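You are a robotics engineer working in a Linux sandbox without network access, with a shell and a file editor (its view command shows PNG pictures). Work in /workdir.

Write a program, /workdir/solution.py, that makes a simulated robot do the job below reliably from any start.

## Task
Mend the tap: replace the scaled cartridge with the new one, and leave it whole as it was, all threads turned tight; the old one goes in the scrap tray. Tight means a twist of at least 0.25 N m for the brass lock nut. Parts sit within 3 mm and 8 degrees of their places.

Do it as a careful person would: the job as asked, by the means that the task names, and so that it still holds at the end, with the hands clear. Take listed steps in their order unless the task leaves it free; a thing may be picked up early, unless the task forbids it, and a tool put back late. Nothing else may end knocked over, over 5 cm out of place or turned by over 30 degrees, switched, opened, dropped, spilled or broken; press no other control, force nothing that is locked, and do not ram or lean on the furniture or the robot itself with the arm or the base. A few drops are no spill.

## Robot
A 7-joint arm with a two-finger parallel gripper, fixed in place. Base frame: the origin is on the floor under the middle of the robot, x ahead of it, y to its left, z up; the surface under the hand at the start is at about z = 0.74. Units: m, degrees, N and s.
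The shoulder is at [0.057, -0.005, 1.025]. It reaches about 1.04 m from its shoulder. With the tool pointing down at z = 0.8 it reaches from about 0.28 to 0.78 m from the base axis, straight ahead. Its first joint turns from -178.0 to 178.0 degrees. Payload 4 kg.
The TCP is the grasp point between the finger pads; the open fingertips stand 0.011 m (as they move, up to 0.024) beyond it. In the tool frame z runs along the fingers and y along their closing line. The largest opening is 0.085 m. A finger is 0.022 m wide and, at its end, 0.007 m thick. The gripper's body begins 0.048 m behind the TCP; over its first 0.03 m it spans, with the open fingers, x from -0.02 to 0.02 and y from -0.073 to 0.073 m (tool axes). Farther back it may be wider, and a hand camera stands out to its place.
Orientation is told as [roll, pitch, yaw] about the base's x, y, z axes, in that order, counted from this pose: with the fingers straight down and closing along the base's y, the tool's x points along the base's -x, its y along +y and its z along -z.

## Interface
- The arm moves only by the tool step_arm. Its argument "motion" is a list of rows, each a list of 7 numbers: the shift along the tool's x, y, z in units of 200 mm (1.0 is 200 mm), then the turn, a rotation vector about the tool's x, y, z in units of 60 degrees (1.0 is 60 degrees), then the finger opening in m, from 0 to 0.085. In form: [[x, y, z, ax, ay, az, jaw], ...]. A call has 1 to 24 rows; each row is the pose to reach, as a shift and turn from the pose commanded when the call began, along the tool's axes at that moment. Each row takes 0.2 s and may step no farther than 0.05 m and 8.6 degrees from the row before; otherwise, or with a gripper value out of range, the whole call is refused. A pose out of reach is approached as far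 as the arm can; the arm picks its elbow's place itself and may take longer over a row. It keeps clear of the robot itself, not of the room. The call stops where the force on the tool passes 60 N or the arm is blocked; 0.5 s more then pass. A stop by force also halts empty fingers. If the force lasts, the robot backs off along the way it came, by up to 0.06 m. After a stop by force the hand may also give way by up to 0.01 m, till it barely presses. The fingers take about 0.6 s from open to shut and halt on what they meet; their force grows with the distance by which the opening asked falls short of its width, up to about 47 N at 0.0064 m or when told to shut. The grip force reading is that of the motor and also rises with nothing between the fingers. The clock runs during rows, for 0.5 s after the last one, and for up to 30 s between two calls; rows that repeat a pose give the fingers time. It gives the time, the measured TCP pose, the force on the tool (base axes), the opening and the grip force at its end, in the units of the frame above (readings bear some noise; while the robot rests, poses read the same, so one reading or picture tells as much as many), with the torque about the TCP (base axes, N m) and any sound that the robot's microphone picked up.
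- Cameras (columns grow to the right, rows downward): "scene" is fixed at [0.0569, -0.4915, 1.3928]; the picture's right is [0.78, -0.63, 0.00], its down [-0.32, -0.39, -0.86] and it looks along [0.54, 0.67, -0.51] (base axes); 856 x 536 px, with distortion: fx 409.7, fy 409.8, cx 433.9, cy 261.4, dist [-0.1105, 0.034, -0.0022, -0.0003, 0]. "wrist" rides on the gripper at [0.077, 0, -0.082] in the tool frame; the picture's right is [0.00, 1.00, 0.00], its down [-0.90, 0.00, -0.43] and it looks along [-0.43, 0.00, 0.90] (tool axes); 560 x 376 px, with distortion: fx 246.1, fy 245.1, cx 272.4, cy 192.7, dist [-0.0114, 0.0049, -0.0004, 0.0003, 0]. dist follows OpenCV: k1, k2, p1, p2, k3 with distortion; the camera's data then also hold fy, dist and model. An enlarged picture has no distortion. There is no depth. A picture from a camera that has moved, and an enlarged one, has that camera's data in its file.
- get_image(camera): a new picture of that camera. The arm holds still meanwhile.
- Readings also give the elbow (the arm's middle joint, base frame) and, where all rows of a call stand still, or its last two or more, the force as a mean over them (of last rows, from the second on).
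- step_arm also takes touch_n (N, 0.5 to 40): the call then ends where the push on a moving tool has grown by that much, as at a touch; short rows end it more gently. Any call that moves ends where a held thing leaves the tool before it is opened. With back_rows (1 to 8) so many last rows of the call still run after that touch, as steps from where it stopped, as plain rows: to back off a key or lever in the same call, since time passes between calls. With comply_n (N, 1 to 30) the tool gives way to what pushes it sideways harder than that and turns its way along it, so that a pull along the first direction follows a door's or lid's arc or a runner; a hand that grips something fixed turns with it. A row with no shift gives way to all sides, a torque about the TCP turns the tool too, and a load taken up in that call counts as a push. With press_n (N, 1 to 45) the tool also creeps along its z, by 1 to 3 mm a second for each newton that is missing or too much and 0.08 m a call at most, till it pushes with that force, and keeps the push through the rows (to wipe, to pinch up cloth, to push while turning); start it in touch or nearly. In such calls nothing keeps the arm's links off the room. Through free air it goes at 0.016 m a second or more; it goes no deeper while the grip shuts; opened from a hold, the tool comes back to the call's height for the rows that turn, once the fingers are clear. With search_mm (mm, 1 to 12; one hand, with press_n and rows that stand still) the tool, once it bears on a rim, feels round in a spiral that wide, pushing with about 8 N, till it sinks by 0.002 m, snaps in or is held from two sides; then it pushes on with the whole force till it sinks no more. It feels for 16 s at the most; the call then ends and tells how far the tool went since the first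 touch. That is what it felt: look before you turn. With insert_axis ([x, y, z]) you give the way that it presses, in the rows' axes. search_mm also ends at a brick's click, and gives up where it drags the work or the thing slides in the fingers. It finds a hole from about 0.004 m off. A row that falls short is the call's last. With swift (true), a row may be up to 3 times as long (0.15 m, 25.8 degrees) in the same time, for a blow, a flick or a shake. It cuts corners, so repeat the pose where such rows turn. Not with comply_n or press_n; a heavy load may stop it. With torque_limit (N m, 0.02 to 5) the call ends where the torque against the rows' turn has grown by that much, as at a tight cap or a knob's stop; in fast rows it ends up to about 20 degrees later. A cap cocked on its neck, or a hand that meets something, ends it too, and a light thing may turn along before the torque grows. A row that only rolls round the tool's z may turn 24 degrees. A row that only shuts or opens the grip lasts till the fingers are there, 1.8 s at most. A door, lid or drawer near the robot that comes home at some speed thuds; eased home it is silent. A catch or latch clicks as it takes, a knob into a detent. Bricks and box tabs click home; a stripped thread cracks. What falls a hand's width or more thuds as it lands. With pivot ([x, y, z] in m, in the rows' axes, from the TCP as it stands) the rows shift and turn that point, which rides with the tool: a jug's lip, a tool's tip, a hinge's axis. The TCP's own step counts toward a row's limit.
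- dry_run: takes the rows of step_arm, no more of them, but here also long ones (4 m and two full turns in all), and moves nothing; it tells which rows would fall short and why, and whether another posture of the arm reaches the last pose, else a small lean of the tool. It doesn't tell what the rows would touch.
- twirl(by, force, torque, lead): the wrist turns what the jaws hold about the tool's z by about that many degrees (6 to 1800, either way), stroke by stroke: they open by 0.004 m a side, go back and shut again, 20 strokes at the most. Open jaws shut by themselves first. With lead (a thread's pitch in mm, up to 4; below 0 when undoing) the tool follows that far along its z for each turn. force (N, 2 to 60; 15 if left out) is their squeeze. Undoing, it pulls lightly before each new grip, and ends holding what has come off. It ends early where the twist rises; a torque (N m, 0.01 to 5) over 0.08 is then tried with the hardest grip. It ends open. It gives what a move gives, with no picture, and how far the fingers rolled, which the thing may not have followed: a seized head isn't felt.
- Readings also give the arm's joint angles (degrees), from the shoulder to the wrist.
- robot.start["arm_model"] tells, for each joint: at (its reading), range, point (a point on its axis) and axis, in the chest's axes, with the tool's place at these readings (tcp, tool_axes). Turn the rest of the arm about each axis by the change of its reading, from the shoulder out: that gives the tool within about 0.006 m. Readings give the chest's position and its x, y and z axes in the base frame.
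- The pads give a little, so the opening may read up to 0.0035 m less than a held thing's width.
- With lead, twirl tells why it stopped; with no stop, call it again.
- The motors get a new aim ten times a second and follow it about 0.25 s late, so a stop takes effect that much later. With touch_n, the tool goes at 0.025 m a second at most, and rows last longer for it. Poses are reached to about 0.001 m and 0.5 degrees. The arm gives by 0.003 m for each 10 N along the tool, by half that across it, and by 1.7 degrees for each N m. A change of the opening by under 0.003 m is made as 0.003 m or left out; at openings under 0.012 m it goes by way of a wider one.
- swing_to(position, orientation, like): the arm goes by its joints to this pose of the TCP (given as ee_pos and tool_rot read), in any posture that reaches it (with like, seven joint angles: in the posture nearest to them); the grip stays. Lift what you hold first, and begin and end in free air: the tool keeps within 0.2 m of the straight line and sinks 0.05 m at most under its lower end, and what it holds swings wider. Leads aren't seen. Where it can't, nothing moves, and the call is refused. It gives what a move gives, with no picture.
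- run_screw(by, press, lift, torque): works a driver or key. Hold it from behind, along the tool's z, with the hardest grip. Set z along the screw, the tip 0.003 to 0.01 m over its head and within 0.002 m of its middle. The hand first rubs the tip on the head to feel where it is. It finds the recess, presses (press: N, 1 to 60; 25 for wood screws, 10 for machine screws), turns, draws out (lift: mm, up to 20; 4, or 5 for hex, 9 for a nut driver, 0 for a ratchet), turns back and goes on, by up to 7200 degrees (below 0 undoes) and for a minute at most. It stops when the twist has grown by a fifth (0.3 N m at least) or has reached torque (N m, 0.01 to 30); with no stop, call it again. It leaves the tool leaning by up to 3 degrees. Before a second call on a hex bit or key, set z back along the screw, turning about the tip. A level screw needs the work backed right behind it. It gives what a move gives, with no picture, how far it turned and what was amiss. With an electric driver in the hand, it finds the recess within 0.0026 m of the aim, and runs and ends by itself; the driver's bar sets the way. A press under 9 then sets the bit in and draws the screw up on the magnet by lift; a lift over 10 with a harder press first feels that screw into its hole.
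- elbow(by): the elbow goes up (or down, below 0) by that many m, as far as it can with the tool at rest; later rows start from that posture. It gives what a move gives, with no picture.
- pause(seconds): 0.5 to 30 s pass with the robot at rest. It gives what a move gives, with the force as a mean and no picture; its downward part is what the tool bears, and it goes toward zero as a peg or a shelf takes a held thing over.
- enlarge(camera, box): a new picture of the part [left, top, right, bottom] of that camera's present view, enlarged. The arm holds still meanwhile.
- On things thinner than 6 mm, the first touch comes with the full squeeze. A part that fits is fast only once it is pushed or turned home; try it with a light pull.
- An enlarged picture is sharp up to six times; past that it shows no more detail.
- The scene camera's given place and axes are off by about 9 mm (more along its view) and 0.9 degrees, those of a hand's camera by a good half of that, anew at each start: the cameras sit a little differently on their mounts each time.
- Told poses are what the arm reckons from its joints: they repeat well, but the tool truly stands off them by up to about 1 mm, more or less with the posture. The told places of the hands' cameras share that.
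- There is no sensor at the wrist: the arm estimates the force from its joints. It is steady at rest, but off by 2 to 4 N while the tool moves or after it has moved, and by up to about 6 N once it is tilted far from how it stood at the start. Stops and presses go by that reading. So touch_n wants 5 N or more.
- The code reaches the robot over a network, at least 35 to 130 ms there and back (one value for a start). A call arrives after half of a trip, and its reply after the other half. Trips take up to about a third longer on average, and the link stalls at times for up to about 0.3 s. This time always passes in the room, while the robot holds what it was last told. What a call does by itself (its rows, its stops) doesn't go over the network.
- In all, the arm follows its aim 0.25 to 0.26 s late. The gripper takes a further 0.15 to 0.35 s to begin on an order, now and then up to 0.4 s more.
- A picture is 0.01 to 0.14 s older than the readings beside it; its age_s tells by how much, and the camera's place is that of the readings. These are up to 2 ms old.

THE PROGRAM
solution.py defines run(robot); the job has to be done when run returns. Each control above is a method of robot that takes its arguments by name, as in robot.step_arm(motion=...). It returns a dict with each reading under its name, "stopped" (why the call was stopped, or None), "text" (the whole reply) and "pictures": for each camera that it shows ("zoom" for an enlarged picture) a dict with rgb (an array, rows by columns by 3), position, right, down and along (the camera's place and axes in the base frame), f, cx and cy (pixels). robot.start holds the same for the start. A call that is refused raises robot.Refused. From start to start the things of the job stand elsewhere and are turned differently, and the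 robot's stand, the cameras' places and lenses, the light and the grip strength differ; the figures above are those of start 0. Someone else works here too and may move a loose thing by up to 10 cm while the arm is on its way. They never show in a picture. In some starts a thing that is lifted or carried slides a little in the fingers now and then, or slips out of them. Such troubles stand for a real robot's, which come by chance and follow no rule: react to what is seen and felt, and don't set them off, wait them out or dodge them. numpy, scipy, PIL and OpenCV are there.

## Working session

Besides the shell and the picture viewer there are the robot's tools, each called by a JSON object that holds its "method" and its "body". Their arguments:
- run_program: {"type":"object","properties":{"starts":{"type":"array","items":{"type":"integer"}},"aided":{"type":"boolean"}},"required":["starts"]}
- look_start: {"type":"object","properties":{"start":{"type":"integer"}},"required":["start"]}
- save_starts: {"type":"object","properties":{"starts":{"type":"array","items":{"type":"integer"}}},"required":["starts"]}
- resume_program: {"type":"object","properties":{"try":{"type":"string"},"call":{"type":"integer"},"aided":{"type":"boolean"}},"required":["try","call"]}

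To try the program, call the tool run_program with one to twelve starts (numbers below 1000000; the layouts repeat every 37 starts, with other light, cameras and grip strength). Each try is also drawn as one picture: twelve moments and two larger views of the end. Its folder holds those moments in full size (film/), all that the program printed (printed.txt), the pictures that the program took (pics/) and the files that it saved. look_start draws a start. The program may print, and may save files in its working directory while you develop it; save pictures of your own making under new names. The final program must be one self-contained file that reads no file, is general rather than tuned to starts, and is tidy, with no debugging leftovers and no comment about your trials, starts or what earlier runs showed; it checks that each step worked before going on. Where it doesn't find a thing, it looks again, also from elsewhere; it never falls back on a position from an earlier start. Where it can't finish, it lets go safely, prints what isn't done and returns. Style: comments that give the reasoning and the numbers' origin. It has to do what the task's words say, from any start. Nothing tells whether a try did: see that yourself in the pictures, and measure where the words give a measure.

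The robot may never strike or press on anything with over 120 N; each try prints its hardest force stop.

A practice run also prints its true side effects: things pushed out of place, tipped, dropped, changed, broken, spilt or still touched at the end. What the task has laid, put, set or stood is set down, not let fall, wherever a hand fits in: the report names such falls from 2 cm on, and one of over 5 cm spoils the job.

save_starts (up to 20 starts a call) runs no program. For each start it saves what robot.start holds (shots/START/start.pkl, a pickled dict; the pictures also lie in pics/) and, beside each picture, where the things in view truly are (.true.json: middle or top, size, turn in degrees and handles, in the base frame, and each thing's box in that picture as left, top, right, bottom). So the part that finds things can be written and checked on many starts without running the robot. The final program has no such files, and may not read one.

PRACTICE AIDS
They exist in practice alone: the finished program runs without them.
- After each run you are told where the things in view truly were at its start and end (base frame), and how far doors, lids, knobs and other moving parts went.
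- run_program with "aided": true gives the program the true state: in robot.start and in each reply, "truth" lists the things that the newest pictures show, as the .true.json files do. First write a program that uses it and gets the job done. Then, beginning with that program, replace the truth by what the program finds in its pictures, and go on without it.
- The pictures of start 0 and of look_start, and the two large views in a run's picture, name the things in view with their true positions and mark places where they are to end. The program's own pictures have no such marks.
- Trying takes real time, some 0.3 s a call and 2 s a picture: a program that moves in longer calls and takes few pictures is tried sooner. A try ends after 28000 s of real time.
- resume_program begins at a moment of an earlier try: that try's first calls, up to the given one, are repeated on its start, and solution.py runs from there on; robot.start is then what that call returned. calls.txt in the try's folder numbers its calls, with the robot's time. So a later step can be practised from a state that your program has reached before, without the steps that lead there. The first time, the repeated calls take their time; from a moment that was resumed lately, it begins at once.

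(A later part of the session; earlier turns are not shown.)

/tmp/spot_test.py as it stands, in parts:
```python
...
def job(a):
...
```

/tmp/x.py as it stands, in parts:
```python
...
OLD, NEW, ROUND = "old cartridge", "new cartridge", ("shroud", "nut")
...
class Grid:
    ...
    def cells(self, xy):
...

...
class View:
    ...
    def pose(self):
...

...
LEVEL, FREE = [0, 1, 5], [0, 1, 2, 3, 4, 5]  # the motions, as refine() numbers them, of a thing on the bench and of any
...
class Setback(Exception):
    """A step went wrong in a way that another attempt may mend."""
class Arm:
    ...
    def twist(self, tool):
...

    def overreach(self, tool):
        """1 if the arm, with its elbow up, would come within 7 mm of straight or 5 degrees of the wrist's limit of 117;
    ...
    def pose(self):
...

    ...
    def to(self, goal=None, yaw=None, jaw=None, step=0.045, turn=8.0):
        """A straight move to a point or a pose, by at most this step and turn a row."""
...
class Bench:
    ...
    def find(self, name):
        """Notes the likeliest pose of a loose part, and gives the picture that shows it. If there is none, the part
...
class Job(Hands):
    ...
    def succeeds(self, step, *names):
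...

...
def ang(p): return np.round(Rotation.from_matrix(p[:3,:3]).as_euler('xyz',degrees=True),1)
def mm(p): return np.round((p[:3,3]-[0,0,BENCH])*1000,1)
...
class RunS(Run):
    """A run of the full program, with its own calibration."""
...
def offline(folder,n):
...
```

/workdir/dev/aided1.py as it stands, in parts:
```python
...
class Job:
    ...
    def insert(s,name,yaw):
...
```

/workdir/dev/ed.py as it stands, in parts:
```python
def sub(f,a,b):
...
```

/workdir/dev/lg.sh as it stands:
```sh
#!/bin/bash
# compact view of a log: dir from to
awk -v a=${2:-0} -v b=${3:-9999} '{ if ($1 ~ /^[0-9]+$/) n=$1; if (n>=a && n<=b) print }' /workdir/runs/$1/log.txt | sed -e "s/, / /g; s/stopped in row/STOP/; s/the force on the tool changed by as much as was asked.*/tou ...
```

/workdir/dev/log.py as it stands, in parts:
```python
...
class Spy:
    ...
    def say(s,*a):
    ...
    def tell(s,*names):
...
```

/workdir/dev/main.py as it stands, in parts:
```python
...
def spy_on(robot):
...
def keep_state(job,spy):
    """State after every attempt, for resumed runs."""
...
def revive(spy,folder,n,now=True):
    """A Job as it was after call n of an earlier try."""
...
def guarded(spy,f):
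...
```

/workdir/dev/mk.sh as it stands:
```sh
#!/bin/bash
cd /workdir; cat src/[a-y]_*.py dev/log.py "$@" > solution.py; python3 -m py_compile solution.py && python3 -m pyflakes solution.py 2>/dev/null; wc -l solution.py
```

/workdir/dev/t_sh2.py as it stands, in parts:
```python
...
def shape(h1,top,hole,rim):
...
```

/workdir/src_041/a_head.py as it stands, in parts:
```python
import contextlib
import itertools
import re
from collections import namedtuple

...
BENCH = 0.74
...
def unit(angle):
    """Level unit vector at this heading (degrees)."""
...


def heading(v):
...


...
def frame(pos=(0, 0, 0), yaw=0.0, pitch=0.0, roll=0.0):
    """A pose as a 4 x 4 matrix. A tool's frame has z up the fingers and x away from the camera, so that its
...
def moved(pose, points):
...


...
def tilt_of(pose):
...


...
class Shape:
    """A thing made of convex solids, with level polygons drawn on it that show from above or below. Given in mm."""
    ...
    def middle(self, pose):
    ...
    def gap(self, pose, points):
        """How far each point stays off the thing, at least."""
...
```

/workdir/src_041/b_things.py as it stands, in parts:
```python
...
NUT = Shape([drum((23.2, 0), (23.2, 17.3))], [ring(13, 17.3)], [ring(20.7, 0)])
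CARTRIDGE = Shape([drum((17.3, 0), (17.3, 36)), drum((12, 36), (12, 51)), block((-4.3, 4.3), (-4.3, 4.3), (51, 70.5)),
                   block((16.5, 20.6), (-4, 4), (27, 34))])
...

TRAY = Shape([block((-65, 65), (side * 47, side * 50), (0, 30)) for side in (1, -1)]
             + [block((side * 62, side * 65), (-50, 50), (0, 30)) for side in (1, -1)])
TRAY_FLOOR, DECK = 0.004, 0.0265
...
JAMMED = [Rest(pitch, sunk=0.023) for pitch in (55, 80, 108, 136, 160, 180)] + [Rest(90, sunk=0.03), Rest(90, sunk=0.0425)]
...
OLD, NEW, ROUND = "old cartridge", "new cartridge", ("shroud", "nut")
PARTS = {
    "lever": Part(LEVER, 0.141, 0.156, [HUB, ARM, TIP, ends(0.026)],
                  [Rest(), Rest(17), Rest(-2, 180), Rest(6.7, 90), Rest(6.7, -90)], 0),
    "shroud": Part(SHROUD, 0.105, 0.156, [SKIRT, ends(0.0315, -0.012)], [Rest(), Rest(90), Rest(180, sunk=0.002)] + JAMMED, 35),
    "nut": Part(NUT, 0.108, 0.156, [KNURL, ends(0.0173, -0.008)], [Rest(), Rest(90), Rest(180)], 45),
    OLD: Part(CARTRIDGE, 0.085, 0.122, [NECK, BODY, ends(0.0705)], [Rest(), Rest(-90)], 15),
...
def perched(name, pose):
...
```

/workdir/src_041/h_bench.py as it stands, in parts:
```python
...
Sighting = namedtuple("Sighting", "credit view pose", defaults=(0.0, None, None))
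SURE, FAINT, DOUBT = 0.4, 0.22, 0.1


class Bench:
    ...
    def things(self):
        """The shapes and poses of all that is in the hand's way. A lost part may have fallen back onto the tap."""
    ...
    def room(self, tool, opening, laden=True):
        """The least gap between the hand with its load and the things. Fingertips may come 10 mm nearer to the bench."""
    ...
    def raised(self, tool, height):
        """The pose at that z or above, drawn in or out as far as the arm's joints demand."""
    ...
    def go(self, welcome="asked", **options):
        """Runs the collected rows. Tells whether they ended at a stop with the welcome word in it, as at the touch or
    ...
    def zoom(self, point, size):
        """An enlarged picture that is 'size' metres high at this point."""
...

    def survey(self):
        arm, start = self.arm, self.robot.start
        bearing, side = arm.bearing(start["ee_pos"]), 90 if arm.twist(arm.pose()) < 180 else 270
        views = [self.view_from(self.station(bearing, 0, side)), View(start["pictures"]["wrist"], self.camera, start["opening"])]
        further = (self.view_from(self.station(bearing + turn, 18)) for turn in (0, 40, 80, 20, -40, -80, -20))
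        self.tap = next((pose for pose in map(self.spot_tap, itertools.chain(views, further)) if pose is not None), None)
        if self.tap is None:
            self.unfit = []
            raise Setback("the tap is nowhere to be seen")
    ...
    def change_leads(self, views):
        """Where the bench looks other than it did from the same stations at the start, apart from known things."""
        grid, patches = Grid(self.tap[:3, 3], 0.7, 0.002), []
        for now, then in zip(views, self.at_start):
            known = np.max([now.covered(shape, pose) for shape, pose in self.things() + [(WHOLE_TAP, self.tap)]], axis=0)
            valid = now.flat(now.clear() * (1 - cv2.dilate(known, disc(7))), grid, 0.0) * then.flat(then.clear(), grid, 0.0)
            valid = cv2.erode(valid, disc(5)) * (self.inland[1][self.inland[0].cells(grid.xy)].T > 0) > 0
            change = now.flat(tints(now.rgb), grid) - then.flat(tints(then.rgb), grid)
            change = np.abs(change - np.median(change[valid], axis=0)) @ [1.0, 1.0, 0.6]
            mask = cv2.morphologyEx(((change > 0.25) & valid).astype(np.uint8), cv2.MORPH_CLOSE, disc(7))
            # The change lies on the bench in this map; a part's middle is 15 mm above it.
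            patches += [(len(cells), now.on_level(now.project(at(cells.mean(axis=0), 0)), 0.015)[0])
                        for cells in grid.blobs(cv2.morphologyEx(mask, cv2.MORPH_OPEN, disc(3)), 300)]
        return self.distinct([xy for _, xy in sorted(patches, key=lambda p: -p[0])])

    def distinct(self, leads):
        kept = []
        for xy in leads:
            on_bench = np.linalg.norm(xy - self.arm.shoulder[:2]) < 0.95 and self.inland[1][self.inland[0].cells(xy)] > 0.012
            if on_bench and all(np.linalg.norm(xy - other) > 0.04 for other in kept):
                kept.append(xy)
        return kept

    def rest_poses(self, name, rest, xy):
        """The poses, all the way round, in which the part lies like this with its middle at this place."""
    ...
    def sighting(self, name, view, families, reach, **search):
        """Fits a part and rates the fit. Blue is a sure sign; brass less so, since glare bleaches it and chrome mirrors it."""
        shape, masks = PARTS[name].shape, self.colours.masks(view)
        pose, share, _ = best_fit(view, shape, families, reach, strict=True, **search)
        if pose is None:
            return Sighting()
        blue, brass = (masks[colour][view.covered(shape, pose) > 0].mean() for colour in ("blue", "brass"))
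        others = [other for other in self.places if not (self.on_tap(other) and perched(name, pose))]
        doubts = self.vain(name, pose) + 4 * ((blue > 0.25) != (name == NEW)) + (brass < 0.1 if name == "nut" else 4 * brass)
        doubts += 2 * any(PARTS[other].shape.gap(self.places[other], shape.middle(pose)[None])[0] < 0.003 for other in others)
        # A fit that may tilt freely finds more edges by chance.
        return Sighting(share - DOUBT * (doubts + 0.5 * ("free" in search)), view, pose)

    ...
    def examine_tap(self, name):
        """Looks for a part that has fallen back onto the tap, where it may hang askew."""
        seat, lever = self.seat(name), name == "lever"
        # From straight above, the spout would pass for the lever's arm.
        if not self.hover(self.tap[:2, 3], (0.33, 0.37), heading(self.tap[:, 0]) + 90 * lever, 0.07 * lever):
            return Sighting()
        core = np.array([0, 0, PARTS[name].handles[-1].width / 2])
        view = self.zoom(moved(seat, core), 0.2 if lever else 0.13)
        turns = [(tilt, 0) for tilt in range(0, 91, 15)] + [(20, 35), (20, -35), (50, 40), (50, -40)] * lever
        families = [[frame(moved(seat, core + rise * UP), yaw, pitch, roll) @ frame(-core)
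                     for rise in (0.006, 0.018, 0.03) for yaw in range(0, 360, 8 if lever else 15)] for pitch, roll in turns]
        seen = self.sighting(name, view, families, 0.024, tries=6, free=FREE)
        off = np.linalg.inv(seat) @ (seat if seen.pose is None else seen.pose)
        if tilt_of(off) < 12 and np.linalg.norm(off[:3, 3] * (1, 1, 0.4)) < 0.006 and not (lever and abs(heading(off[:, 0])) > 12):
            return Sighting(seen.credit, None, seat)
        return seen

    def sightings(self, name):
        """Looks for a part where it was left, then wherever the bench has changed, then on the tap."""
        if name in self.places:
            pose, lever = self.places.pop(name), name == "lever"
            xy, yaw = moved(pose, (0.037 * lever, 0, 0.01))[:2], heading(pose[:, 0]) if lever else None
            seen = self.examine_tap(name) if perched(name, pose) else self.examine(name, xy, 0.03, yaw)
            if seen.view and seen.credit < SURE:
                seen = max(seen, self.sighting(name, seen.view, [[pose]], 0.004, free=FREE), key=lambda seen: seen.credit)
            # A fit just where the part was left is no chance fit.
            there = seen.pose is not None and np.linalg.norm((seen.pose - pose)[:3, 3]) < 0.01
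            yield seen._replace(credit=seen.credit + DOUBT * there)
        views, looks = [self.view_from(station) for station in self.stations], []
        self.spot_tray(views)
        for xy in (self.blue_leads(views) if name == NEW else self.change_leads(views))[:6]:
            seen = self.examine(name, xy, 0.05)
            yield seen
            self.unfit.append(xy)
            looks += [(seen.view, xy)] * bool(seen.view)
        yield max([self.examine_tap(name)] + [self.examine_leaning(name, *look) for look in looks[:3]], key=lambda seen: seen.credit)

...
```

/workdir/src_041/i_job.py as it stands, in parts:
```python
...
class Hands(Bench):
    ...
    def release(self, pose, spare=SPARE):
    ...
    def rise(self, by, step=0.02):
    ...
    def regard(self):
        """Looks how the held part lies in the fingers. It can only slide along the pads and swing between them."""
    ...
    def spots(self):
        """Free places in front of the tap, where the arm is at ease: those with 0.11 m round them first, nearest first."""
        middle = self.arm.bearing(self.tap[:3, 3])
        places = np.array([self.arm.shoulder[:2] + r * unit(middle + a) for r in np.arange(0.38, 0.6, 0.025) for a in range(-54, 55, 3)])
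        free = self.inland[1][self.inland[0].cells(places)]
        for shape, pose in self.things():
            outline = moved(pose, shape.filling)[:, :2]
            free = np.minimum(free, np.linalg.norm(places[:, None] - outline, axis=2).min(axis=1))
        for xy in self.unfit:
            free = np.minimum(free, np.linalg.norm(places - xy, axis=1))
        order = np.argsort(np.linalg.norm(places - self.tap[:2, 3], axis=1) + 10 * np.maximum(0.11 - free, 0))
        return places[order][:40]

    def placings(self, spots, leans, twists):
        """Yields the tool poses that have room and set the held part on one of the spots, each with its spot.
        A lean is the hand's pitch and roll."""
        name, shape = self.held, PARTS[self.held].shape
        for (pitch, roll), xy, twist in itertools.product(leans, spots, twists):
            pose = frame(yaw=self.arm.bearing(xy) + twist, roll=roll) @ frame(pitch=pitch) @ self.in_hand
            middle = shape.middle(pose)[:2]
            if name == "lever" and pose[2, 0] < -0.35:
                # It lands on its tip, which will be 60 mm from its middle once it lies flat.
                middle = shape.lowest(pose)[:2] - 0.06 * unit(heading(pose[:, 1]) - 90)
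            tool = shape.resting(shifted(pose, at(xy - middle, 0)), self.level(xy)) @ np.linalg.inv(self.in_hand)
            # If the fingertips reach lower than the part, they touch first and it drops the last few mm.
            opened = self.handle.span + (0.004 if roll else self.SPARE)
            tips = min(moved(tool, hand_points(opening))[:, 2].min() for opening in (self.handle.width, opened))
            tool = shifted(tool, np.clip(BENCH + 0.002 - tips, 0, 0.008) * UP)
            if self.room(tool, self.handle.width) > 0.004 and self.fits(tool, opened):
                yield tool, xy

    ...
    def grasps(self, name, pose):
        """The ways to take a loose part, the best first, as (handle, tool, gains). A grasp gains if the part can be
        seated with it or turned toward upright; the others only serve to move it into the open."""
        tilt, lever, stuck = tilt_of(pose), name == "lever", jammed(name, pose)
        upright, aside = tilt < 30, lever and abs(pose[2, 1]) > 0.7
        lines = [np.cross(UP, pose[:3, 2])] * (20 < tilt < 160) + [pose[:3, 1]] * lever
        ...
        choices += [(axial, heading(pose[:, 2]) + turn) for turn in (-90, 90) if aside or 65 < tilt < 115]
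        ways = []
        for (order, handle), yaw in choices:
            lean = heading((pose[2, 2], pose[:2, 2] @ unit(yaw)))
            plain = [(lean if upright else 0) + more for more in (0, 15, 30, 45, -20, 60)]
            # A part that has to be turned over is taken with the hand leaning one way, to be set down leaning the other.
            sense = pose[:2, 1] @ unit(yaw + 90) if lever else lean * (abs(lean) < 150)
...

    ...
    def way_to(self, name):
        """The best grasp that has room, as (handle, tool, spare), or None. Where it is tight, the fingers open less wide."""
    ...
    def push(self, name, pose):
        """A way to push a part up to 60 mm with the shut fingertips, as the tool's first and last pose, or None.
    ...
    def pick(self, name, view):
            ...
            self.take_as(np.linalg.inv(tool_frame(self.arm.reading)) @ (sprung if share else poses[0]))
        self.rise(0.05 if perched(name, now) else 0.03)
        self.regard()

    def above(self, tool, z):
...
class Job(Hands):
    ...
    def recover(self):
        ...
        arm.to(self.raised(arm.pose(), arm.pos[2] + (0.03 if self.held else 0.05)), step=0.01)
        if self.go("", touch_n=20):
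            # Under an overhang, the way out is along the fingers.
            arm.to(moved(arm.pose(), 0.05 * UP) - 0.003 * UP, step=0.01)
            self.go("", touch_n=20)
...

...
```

```bash
cd /workdir && export OMP_NUM_THREADS=1; dev/lg.sh 042_start168 86 135 150 | grep "fit CART\|T new\|>>>\|dry" | uniq -c | head -30; grep leaflet runs/042_start168/log.txt; ls runs/042_start168 | awk -F_ '/^p/{n=substr($1,2)+0; if(n>86&&n<125) printf "%s ",$0}'; echo; grep -B2 "didn't find the shroud" runs/042_start175/log.txt | grep -o "op [0-9.]* [0-9]*" | tr '\n' ';'; dev/lg.sh 042_start175 263 345 150 | grep "T dome\|>>>\|op [345]"
```

```text
      1 >>> Setback: the new cartridge slipped out of the fingers.
      1    fit CARTRIDGE 0.55 [837.4 -71.8 17.3] [-119.0 -90.0 0] 304
      1   T new cartridge [0.856 -0.04 0.758] -29.0 tilt 90 [0.74 0.775]
      1    fit CARTRIDGE 0.53 [836.9 -71.8 17.3] [-119.6 -90.0 0] 353
      1   T new cartridge [0.856 -0.04 0.758] -29.0 tilt 90 [0.74 0.775]
      1 >>> Setback: the hand had no room to take the new cartridge.
      1    fit CARTRIDGE 0.52 [836.8 -72.0 17.3] [-119.5 -90.0 0] 352
      1   T new cartridge [0.856 -0.04 0.758] -29.0 tilt 90 [0.74 0.775]
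      1    fit CARTRIDGE 0.54 [836.8 -72.0 17.3] [-119.5 -90.0 0] 351
      1   T new cartridge [0.856 -0.04 0.758] -29.0 tilt 90 [0.74 0.775]
      1 >>> Setback: the hand had no room to take the new cartridge.
      1    fit CARTRIDGE 0.54 [837.3 -71.6 17.3] [-119.4 -90.0 0] 353
      1    fit CARTRIDGE 0.53 [837.3 -71.7 18.3] [102.5 -87.9 138.2] 352
      1   T new cartridge [0.856 -0.04 0.758] -29.0 tilt 90 [0.74 0.775]
      1    fit CARTRIDGE 0.53 [837.1 -72.0 17.3] [-119.5 -90.0 0] 354
      1    fit CARTRIDGE 0.55 [837.2 -72.0 17.1] [84.5 -87.9 156.2] 353
      1   T new cartridge [0.856 -0.04 0.758] -29.0 tilt 90 [0.74 0.775]
      1 >>> Setback: the hand had no room to take the new cartridge.
   leaflet ([876.1, 8.7, 0.0], [0.0, 0.0, 173.5]) cam [2.6, -1.4, -12.0] [0.0, -0.1, -0.4] new [0.77379694 0.01692351]
p089_sightings_examine.pkl p091_sightings_examine.pkl p094_recover_locate.pkl p096_sightings_examine.pkl p098_find_sightings.pkl p100_find_sightings.pkl p102_find_sightings.pkl p104_find_sightings.pkl p106_find_sightings.pkl p108_find_sightings.pkl p110_sightings_examine.pkl p112_sightings_examine.pkl p115_sightings_examine.pkl p117_sightings_examine.pkl p119_sightings_examine.pkl p121_sightings_examine.pkl p123_sightings_examine.pkl 
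op 44.4 47;op 53.2 0;op 44.4 49;op 54.4 2;op 44.0 48;op 54.0 1;op 43.2 48;op 54.0 1;op 44.0 48;op 54.4 1;op 44.0 47;op 54.0 1;op 44.0 48;op 53.6 0;op 43.6 48;op 53.6 1;op 44.8 48;op 53.6 1;op 44.4 48;op 53.2 1;op 43.6 48;op 53.6 1;op 45.6 48;op 53.6 0;op 43.6 48;op 53.6 1;263 run_ t468.2 n2 [470.2 -134.7 26.4] [0.1 -20.2 160.2] F [-2.54 3.34 2.65] Tz 0.17 op 54.0 1 q7 3  ['stops so far: 4 the hardest at 72 N']
>>> Setback: the fingers didn't find the shroud.
264 run_ t470.7 n6 [470.2 -136.1 76.3] [0.2 -19.9 159.9] F [-0.4 0.9 1.6] Tz 0 op 54.0 0 q7 2 {'touch_n': 20} ['stops so far: 4 the hardest at 72 N']
  T dome shroud [0.465 -0.135 0.737] -113.0 tilt 90 [0.704 0.769]
  T dome shroud [0.463 -0.135 0.737] 118.0 tilt 90 [0.704 0.769]
  T dome shroud [0.465 -0.134 0.737] -31.0 tilt 90 [0.704 0.769]
323 run_ t579.5 n8 [467.1 -136.9 56.5] [0 0.5 118.6] F [0.15 1.18 1.44] Tz 0.23 op 54.0 0 q7 -30  ['stops so far: 4 the hardest at 72 N']
325 run_ t582.0 n8 [474.8 -126.2 41.2] [-0.2 0.1 99.2] F [-2.4 -1.4 2.1] Tz 0.17 op 54.0 1 q7 -47 {'touch_n': 7} ['stops so far: 4 the hardest at 72 N
>>> Setback: the fingers met something on the way down.
326 run_ t584.6 n6 [475.5 -124.8 90.5] [-0.5 0.1 99.2] F [-0.5 0.7 -1.6] Tz 0.04 op 54.0 0 q7 -49 {'touch_n': 20} ['stops so far: 4 the hardest at 72 
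  T dome shroud [0.465 -0.135 0.737] -106.0 tilt 90 [0.704 0.769]
```

View /workdir/runs/042_start168/film.png

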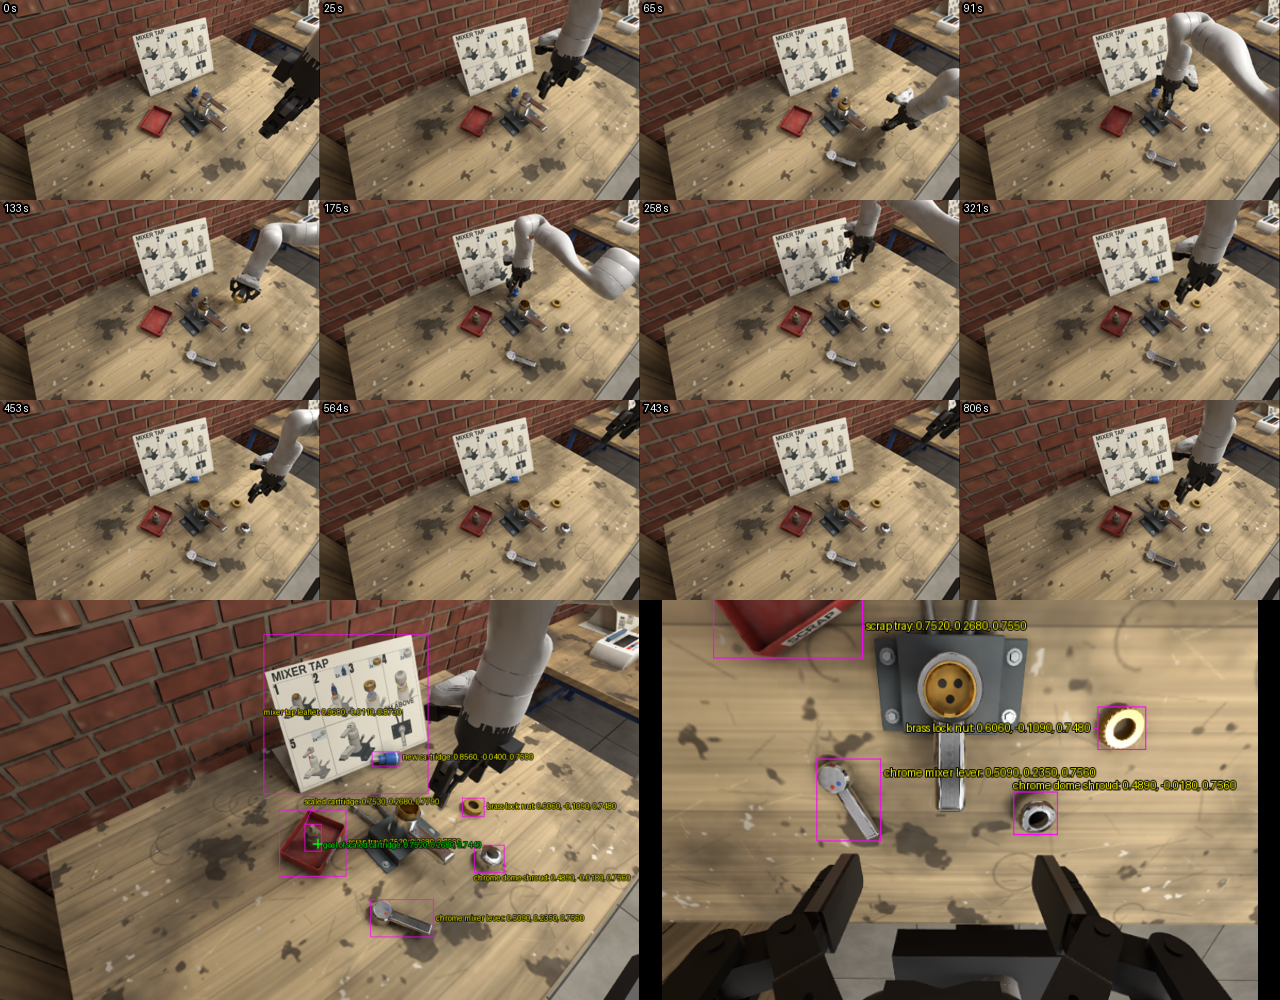

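```bash
cd /workdir && cat > /tmp/e.py <<'E'
import sys; sys.path.insert(0,'dev')
from ed import sub
H,J='src/h_bench.py','src/i_job.py'
sub(H,'''        doubts += 2 * any(PARTS[other].shape.gap(self.places[other], shape.middle(pose)[None])[0] < 0.003 for other in others)
''','''        middle = shape.middle(pose)
        doubts += 2 * any(PARTS[other].shape.gap(self.places[other], middle[None])[0] < 0.003 for other in others)
        # The tap's body is as wide as the shroud, and its neck as the nut. No part's middle is lower there than the nut's.
        doubts += 5 * (np.linalg.norm(middle[:2] - self.tap[:2, 3]) < 0.025 and middle[2] < BENCH + 0.113)
''')
sub(H,'''        if tilt_of(off) < 12 and np.linalg.norm(off[:3, 3] * (1, 1, 0.4)) < 0.006 and not (lever and abs(heading(off[:, 0])) > 12):
            return Sighting(seen.credit, None, seat)
        return seen
''','''        if tilt_of(off) < 12 and np.linalg.norm(off[:3, 3] * (1, 1, 0.4)) < 0.006 and not (lever and abs(heading(off[:, 0])) > 12):
            seen = Sighting(seen.credit, None, seat)
        return max(seen, self.examine_spout(name), key=credit)

    def examine_spout(self, name):
        """Looks for a part that lies on the spout as it would on the bench."""
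        view = self.zoom(moved(self.tap @ SPOUT, (0, 0, 0.015)), 0.2 if name == "lever" else 0.15)
        tops = [self.tap @ SPOUT @ frame((along, 0, -BENCH)) for along in (-0.025, 0.005, 0.035)]
        families = [[top @ pose for top in tops for pose in self.rest_poses(name, rest, np.zeros(2))]
                    for rest in PARTS[name].rests if rest not in JAMMED]
        return self.sighting(name, view, families, 0.018, tries=3, free=FREE)
''')
s=open(H).read().replace('key=lambda seen: seen.credit','key=credit').replace('''SURE, FAINT, DOUBT = 0.4, 0.22, 0.1
''','''SURE, FAINT, DOUBT = 0.4, 0.22, 0.1
credit = operator.attrgetter("credit")
'''); open(H,'w').write(s)
sub('src/a_head.py','import itertools\n','import itertools\nimport operator\n')
sub('src/b_things.py','''
TRAY = Shape(''','''SPOUT = frame((0.07, 0, 0.077), pitch=-10.1)  # the middle of its top face, in m

TRAY = Shape(''')
sub(J,'''        ways = []
        for way in (np.r_[unit(angle), 0] for angle in range(0, 360, 15)):
            gaps = [min(shape.gap(place, body + far * way).min() for shape, place in self.things()) for far in (0.02, 0.04, 0.06)]
            if min(gaps) > -0.003 and self.inland[1][self.inland[0].cells((core + 0.06 * way)[:2])] > 0.06:
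''','''        ways = []
        for way in (np.r_[unit(angle), 0] for angle in range(0, 360, 15)):
            gaps = [min(shape.gap(place, body + far * way).min() for shape, place in self.things()) for far in (0.02, 0.04, 0.06)]
            if min(gaps) > -0.003 and self.from_edge(core + 0.06 * way) > min(0.06, self.from_edge(core) - 0.005):
''')
sub(J,"free = self.inland[1][self.inland[0].cells(places)]","free = self.from_edge(places)")
sub(H,"self.inland[1][self.inland[0].cells(xy)] > 0.012","self.from_edge(xy) > 0.012")
sub(H,"(self.inland[1][self.inland[0].cells(grid.xy)].T > 0) > 0","(self.from_edge(grid.xy).T > 0) > 0")
sub(H,'''    def survey(self):''','''    def from_edge(self, places):
        grid, distances = self.inland
        return distances[grid.cells(places[..., :2])]

    def survey(self):''')
sub(J,'''        self.rise(0.05 if perched(name, now) else 0.03)
        self.regard()
''','''        self.arm.to(self.raised(self.arm.pose(), self.arm.pos[2] + (0.05 if perched(name, now) else 0.03)), step=0.005)
        if self.go(touch_n=25):
            self.abandon()
            raise Setback(f"what the fingers took for the {name} doesn't come up")
        self.regard()

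    def abandon(self):
        """Opens the fingers on something that is stuck, and forgets where the part was thought to be."""
        name = self.held
        self.release(None)
        del self.places[name]
''')
sub(J,'''            self.go("", touch_n=20)
        if self.held:
''','''            if self.go("", touch_n=20) and self.held:
                self.abandon()
                self.rise(0.05)
        if self.held:
''')
E
python3 /tmp/e.py; export OMP_NUM_THREADS=1; cat > dev/t_c.py <<'E'
fs=sorted(glob.glob('runs/042_start168/state_0*.pkl')); job=offline('042_start168',int(fs[-1][-7:-4])); print(fs[-1],list(job.places))
job.places.pop(NEW,None); pose=frame((0.8372,-0.072,BENCH+0.0173),0,-90,-119.5); print(pose[:3,2], CARTRIDGE.middle(pose), job.from_edge(CARTRIDGE.middle(pose)))
t=time.time(); s=job.push(NEW,pose); print(time.time()-t, s and [(mm(p),ang(p)) for p in s])
for h,t,g in job.grasps(NEW,pose):
    o=job.arm.overreach(t); r=job.room(t,h.span+0.008,False)
    if not o or r>0: print(h.width,ang(t),'twist',int(job.arm.twist(t)),'over',o,'room',round(r,3))
for name,n,sp in (('042_start164',214,'nut'),('042_start171',267,'nut')):
    fs=sorted(glob.glob(f'runs/{name}/state_[01]*.pkl')); job=offline(name,int(fs[-1][-7:-4])); v=RunS(name).view(n); v.camera=job.camera; job.places.pop(sp,None)
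    job.zoom=lambda *a: v; t=time.time(); s=job.examine_spout(sp); print(round(s.credit,2),NUT.middle(s.pose),ang(s.pose),v.truth['brass lock nut']['centre'],time.time()-t)
    job.places[sp]=s.pose; w=job.way_to(sp); print(w and (mm(w[1]),ang(w[1]),w[2]))
E
dev/x.sh dev/t_c.py
```

```text
runs/042_start168/state_075.pkl ['new cartridge', 'lever', 'shroud', 'nut', 'old cartridge']
[ 0.49242356  0.8703557  -0.        ] [ 0.84890062 -0.04452071  0.75895   ] 0.024
4.519808292388916 [(array([858.5,  24.1,  31. ]), array([  0.,  35., 147.])), (array([834. , -67.6,  31. ]), array([  0.,  35., 147.]))]
0.0705 [  0.   15.  150.5] twist 153 over 0 room -0.01
0.024 [   0.    60.  -119.5] twist 242 over 0 room -0.016
0.0705 [  0.   30.  150.5] twist 153 over 0 room -0.007
0.0346 [   0.    45.  -119.5] twist 245 over 0 room -0.002
0.0705 [  0.   45.  150.5] twist 153 over 0 room -0.005
0.0705 [  0.  -20.  -29.5] twist 333 over 0 room -0.007
0.0346 [   0.    60.  -119.5] twist 245 over 0 room -0.003
0.0705 [  0.   60.  150.5] twist 153 over 0 room -0.011
0.5 [0.63708342 0.10203768 0.82376489] [   6.2  -12.3 -179.2] [0.638, 0.103, 0.826] 0.48531150817871094
(array([640.1, 103.5,  97.3]), array([   0. ,  -13.8, -155. ]), 0.018)
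0.53 [ 0.52197805 -0.20417461  0.81669925] [  -2.3  -13.1 -179.1] [0.526, -0.205, 0.828] 0.47466325759887695
(array([ 525. , -205.2,   90.8]), array([  0. , -12.9, 156.1]), 0.018)
```

```bash
cd /workdir && cat > dev/e_res.py <<'E'
import glob
def run(robot):
    spy=spy_on(robot); now=robot.start if 'ee_pos' in robot.start else spy.pause(seconds=0.5)
    for folder,call,lost,steps in CASES:
        line=[l for l in open(f'/workdir/runs/{folder}/log.txt') if l.startswith(f'{call} ')][0]
        p=np.array(re.search(r'\[([-\d.]+) ([-\d.]+) ([-\d.]+)\]',line).groups(),float)/1000+[0,0,BENCH]
        if np.linalg.norm(p-now['ee_pos'])<0.002: break
    n=max(int(f[-7:-4]) for f in glob.glob(f'/workdir/runs/{folder}/state_[0-9]*.pkl') if int(f[-7:-4])<=call)
    job=revive(spy,folder,n); job.places.pop(lost,None); keep_state(job,spy); find=job.find
    def find_(name):
        v=find(name); spy.say('   found',name,bool(v)); spy.tell({OLD:'scaled'}.get(name,name)); return v
    job.find=find_
    def go():
        job.succeeds(job.recover)
        for s in steps:
            for k in range(TRIES):
                if job.succeeds(getattr(job,s[0]),*s[1:]): print('OK',*s); break
                any(job.succeeds(job.recover) for _ in range(3))
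    guarded(spy,go)
TRIES=4
E
cat > dev/cases.py <<'E'
CASES=[('042_start168',86,NEW,[('put_on',NEW)]),('042_start171',250,'nut',[('put_on','nut')]),('042_start164',196,'nut',[('put_on','nut')]),('042_start175',36,'shroud',[('take_off','shroud')])]
E
dev/mk.sh dev/main.py dev/e_res.py dev/cases.py; grep -n "^86 " runs/042_start168/log.txt | cut -c1-80;  grep -n "^250 " runs/042_start171/log.txt | cut -c1-80
```

```text
1904 solution.py
100:86 run_ t182.3 n2 [668.1 82.3 197.3] [-0.1, 0.0, -166.7] F [-1.21, -0.3, 0.8
313:250 run_ t453.2 n2 [587.4 -201.7 191.2] [-0.1, 0.1, -62.9] F [0.44, 0.61, -1
```

{"method": "resume_program", "body": {"try": "042_start168", "call": 86, "aided": true}}

```text
start 168: the program ran to its end; ended at 342 s after 91 calls; force stops 0; side effects: none; picture: runs/043_start168/film.png
truly, at the start (base frame, m): new cartridge middle [0.773, 0.019, 0.775], turned -106.0 degrees; chrome dome shroud middle [0.65, 0.1, 0.861], turned -90.0 degrees; chrome mixer lever middle [0.613, 0.1, 0.897], turned -90.0 degrees; scrap tray top [0.752, 0.268, 0.744], turned -63.0 degrees
truly, at the end (base frame, m): new cartridge middle [0.648, 0.1, 0.86], turned -89.0 degrees; brass lock nut middle [0.606, -0.109, 0.748], turned -54.0 degrees; chrome dome shroud middle [0.489, -0.018, 0.756], turned -102.0 degrees; chrome mixer lever middle [0.509, 0.235, 0.756], turned -62.0 degrees; scaled cartridge middle [0.753, 0.268, 0.779], turned 11.0 degrees; scrap tray top [0.752, 0.268, 0.744], turned -63.0 degrees; scrap tray middle [0.752, 0.268, 0.755], turned -63.0 degrees; mixer tap leaflet middle [0.968, -0.011, 0.873], turned -97.0 degrees
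[31] Setback: the hand had no room to take the new cartridge.
[91] OK put_on new cartridge
```

{"method": "resume_program", "body": {"try": "042_start171", "call": 250, "aided": true}}

```text
start 171: the program ran to its end; ended at 763 s after 170 calls; force stops 0; side effects: none; picture: runs/044_start171/film.png
truly, at the start (base frame, m): new cartridge middle [0.545, -0.459, 0.775], turned -85.0 degrees; chrome dome shroud middle [0.6, -0.2, 0.861], turned -90.0 degrees; chrome mixer lever middle [0.563, -0.2, 0.897], turned -90.0 degrees
truly, at the end (base frame, m): new cartridge middle [0.598, -0.199, 0.86], turned -89.0 degrees; brass lock nut middle [0.6, -0.2, 0.856], turned 23.0 degrees; chrome dome shroud middle [0.463, -0.059, 0.756], turned -87.0 degrees; scaled cartridge middle [0.637, 0.033, 0.779], turned 25.0 degrees; scrap tray top [0.635, 0.032, 0.744], turned -108.0 degrees; scrap tray middle [0.635, 0.032, 0.755], turned -108.0 degrees; mixer tap leaflet middle [0.879, -0.361, 0.873], turned -83.0 degrees
[84] Setback: the nut slipped out of the fingers.
[115] Setback: the nut slipped out of the fingers.
[170] OK put_on nut
```

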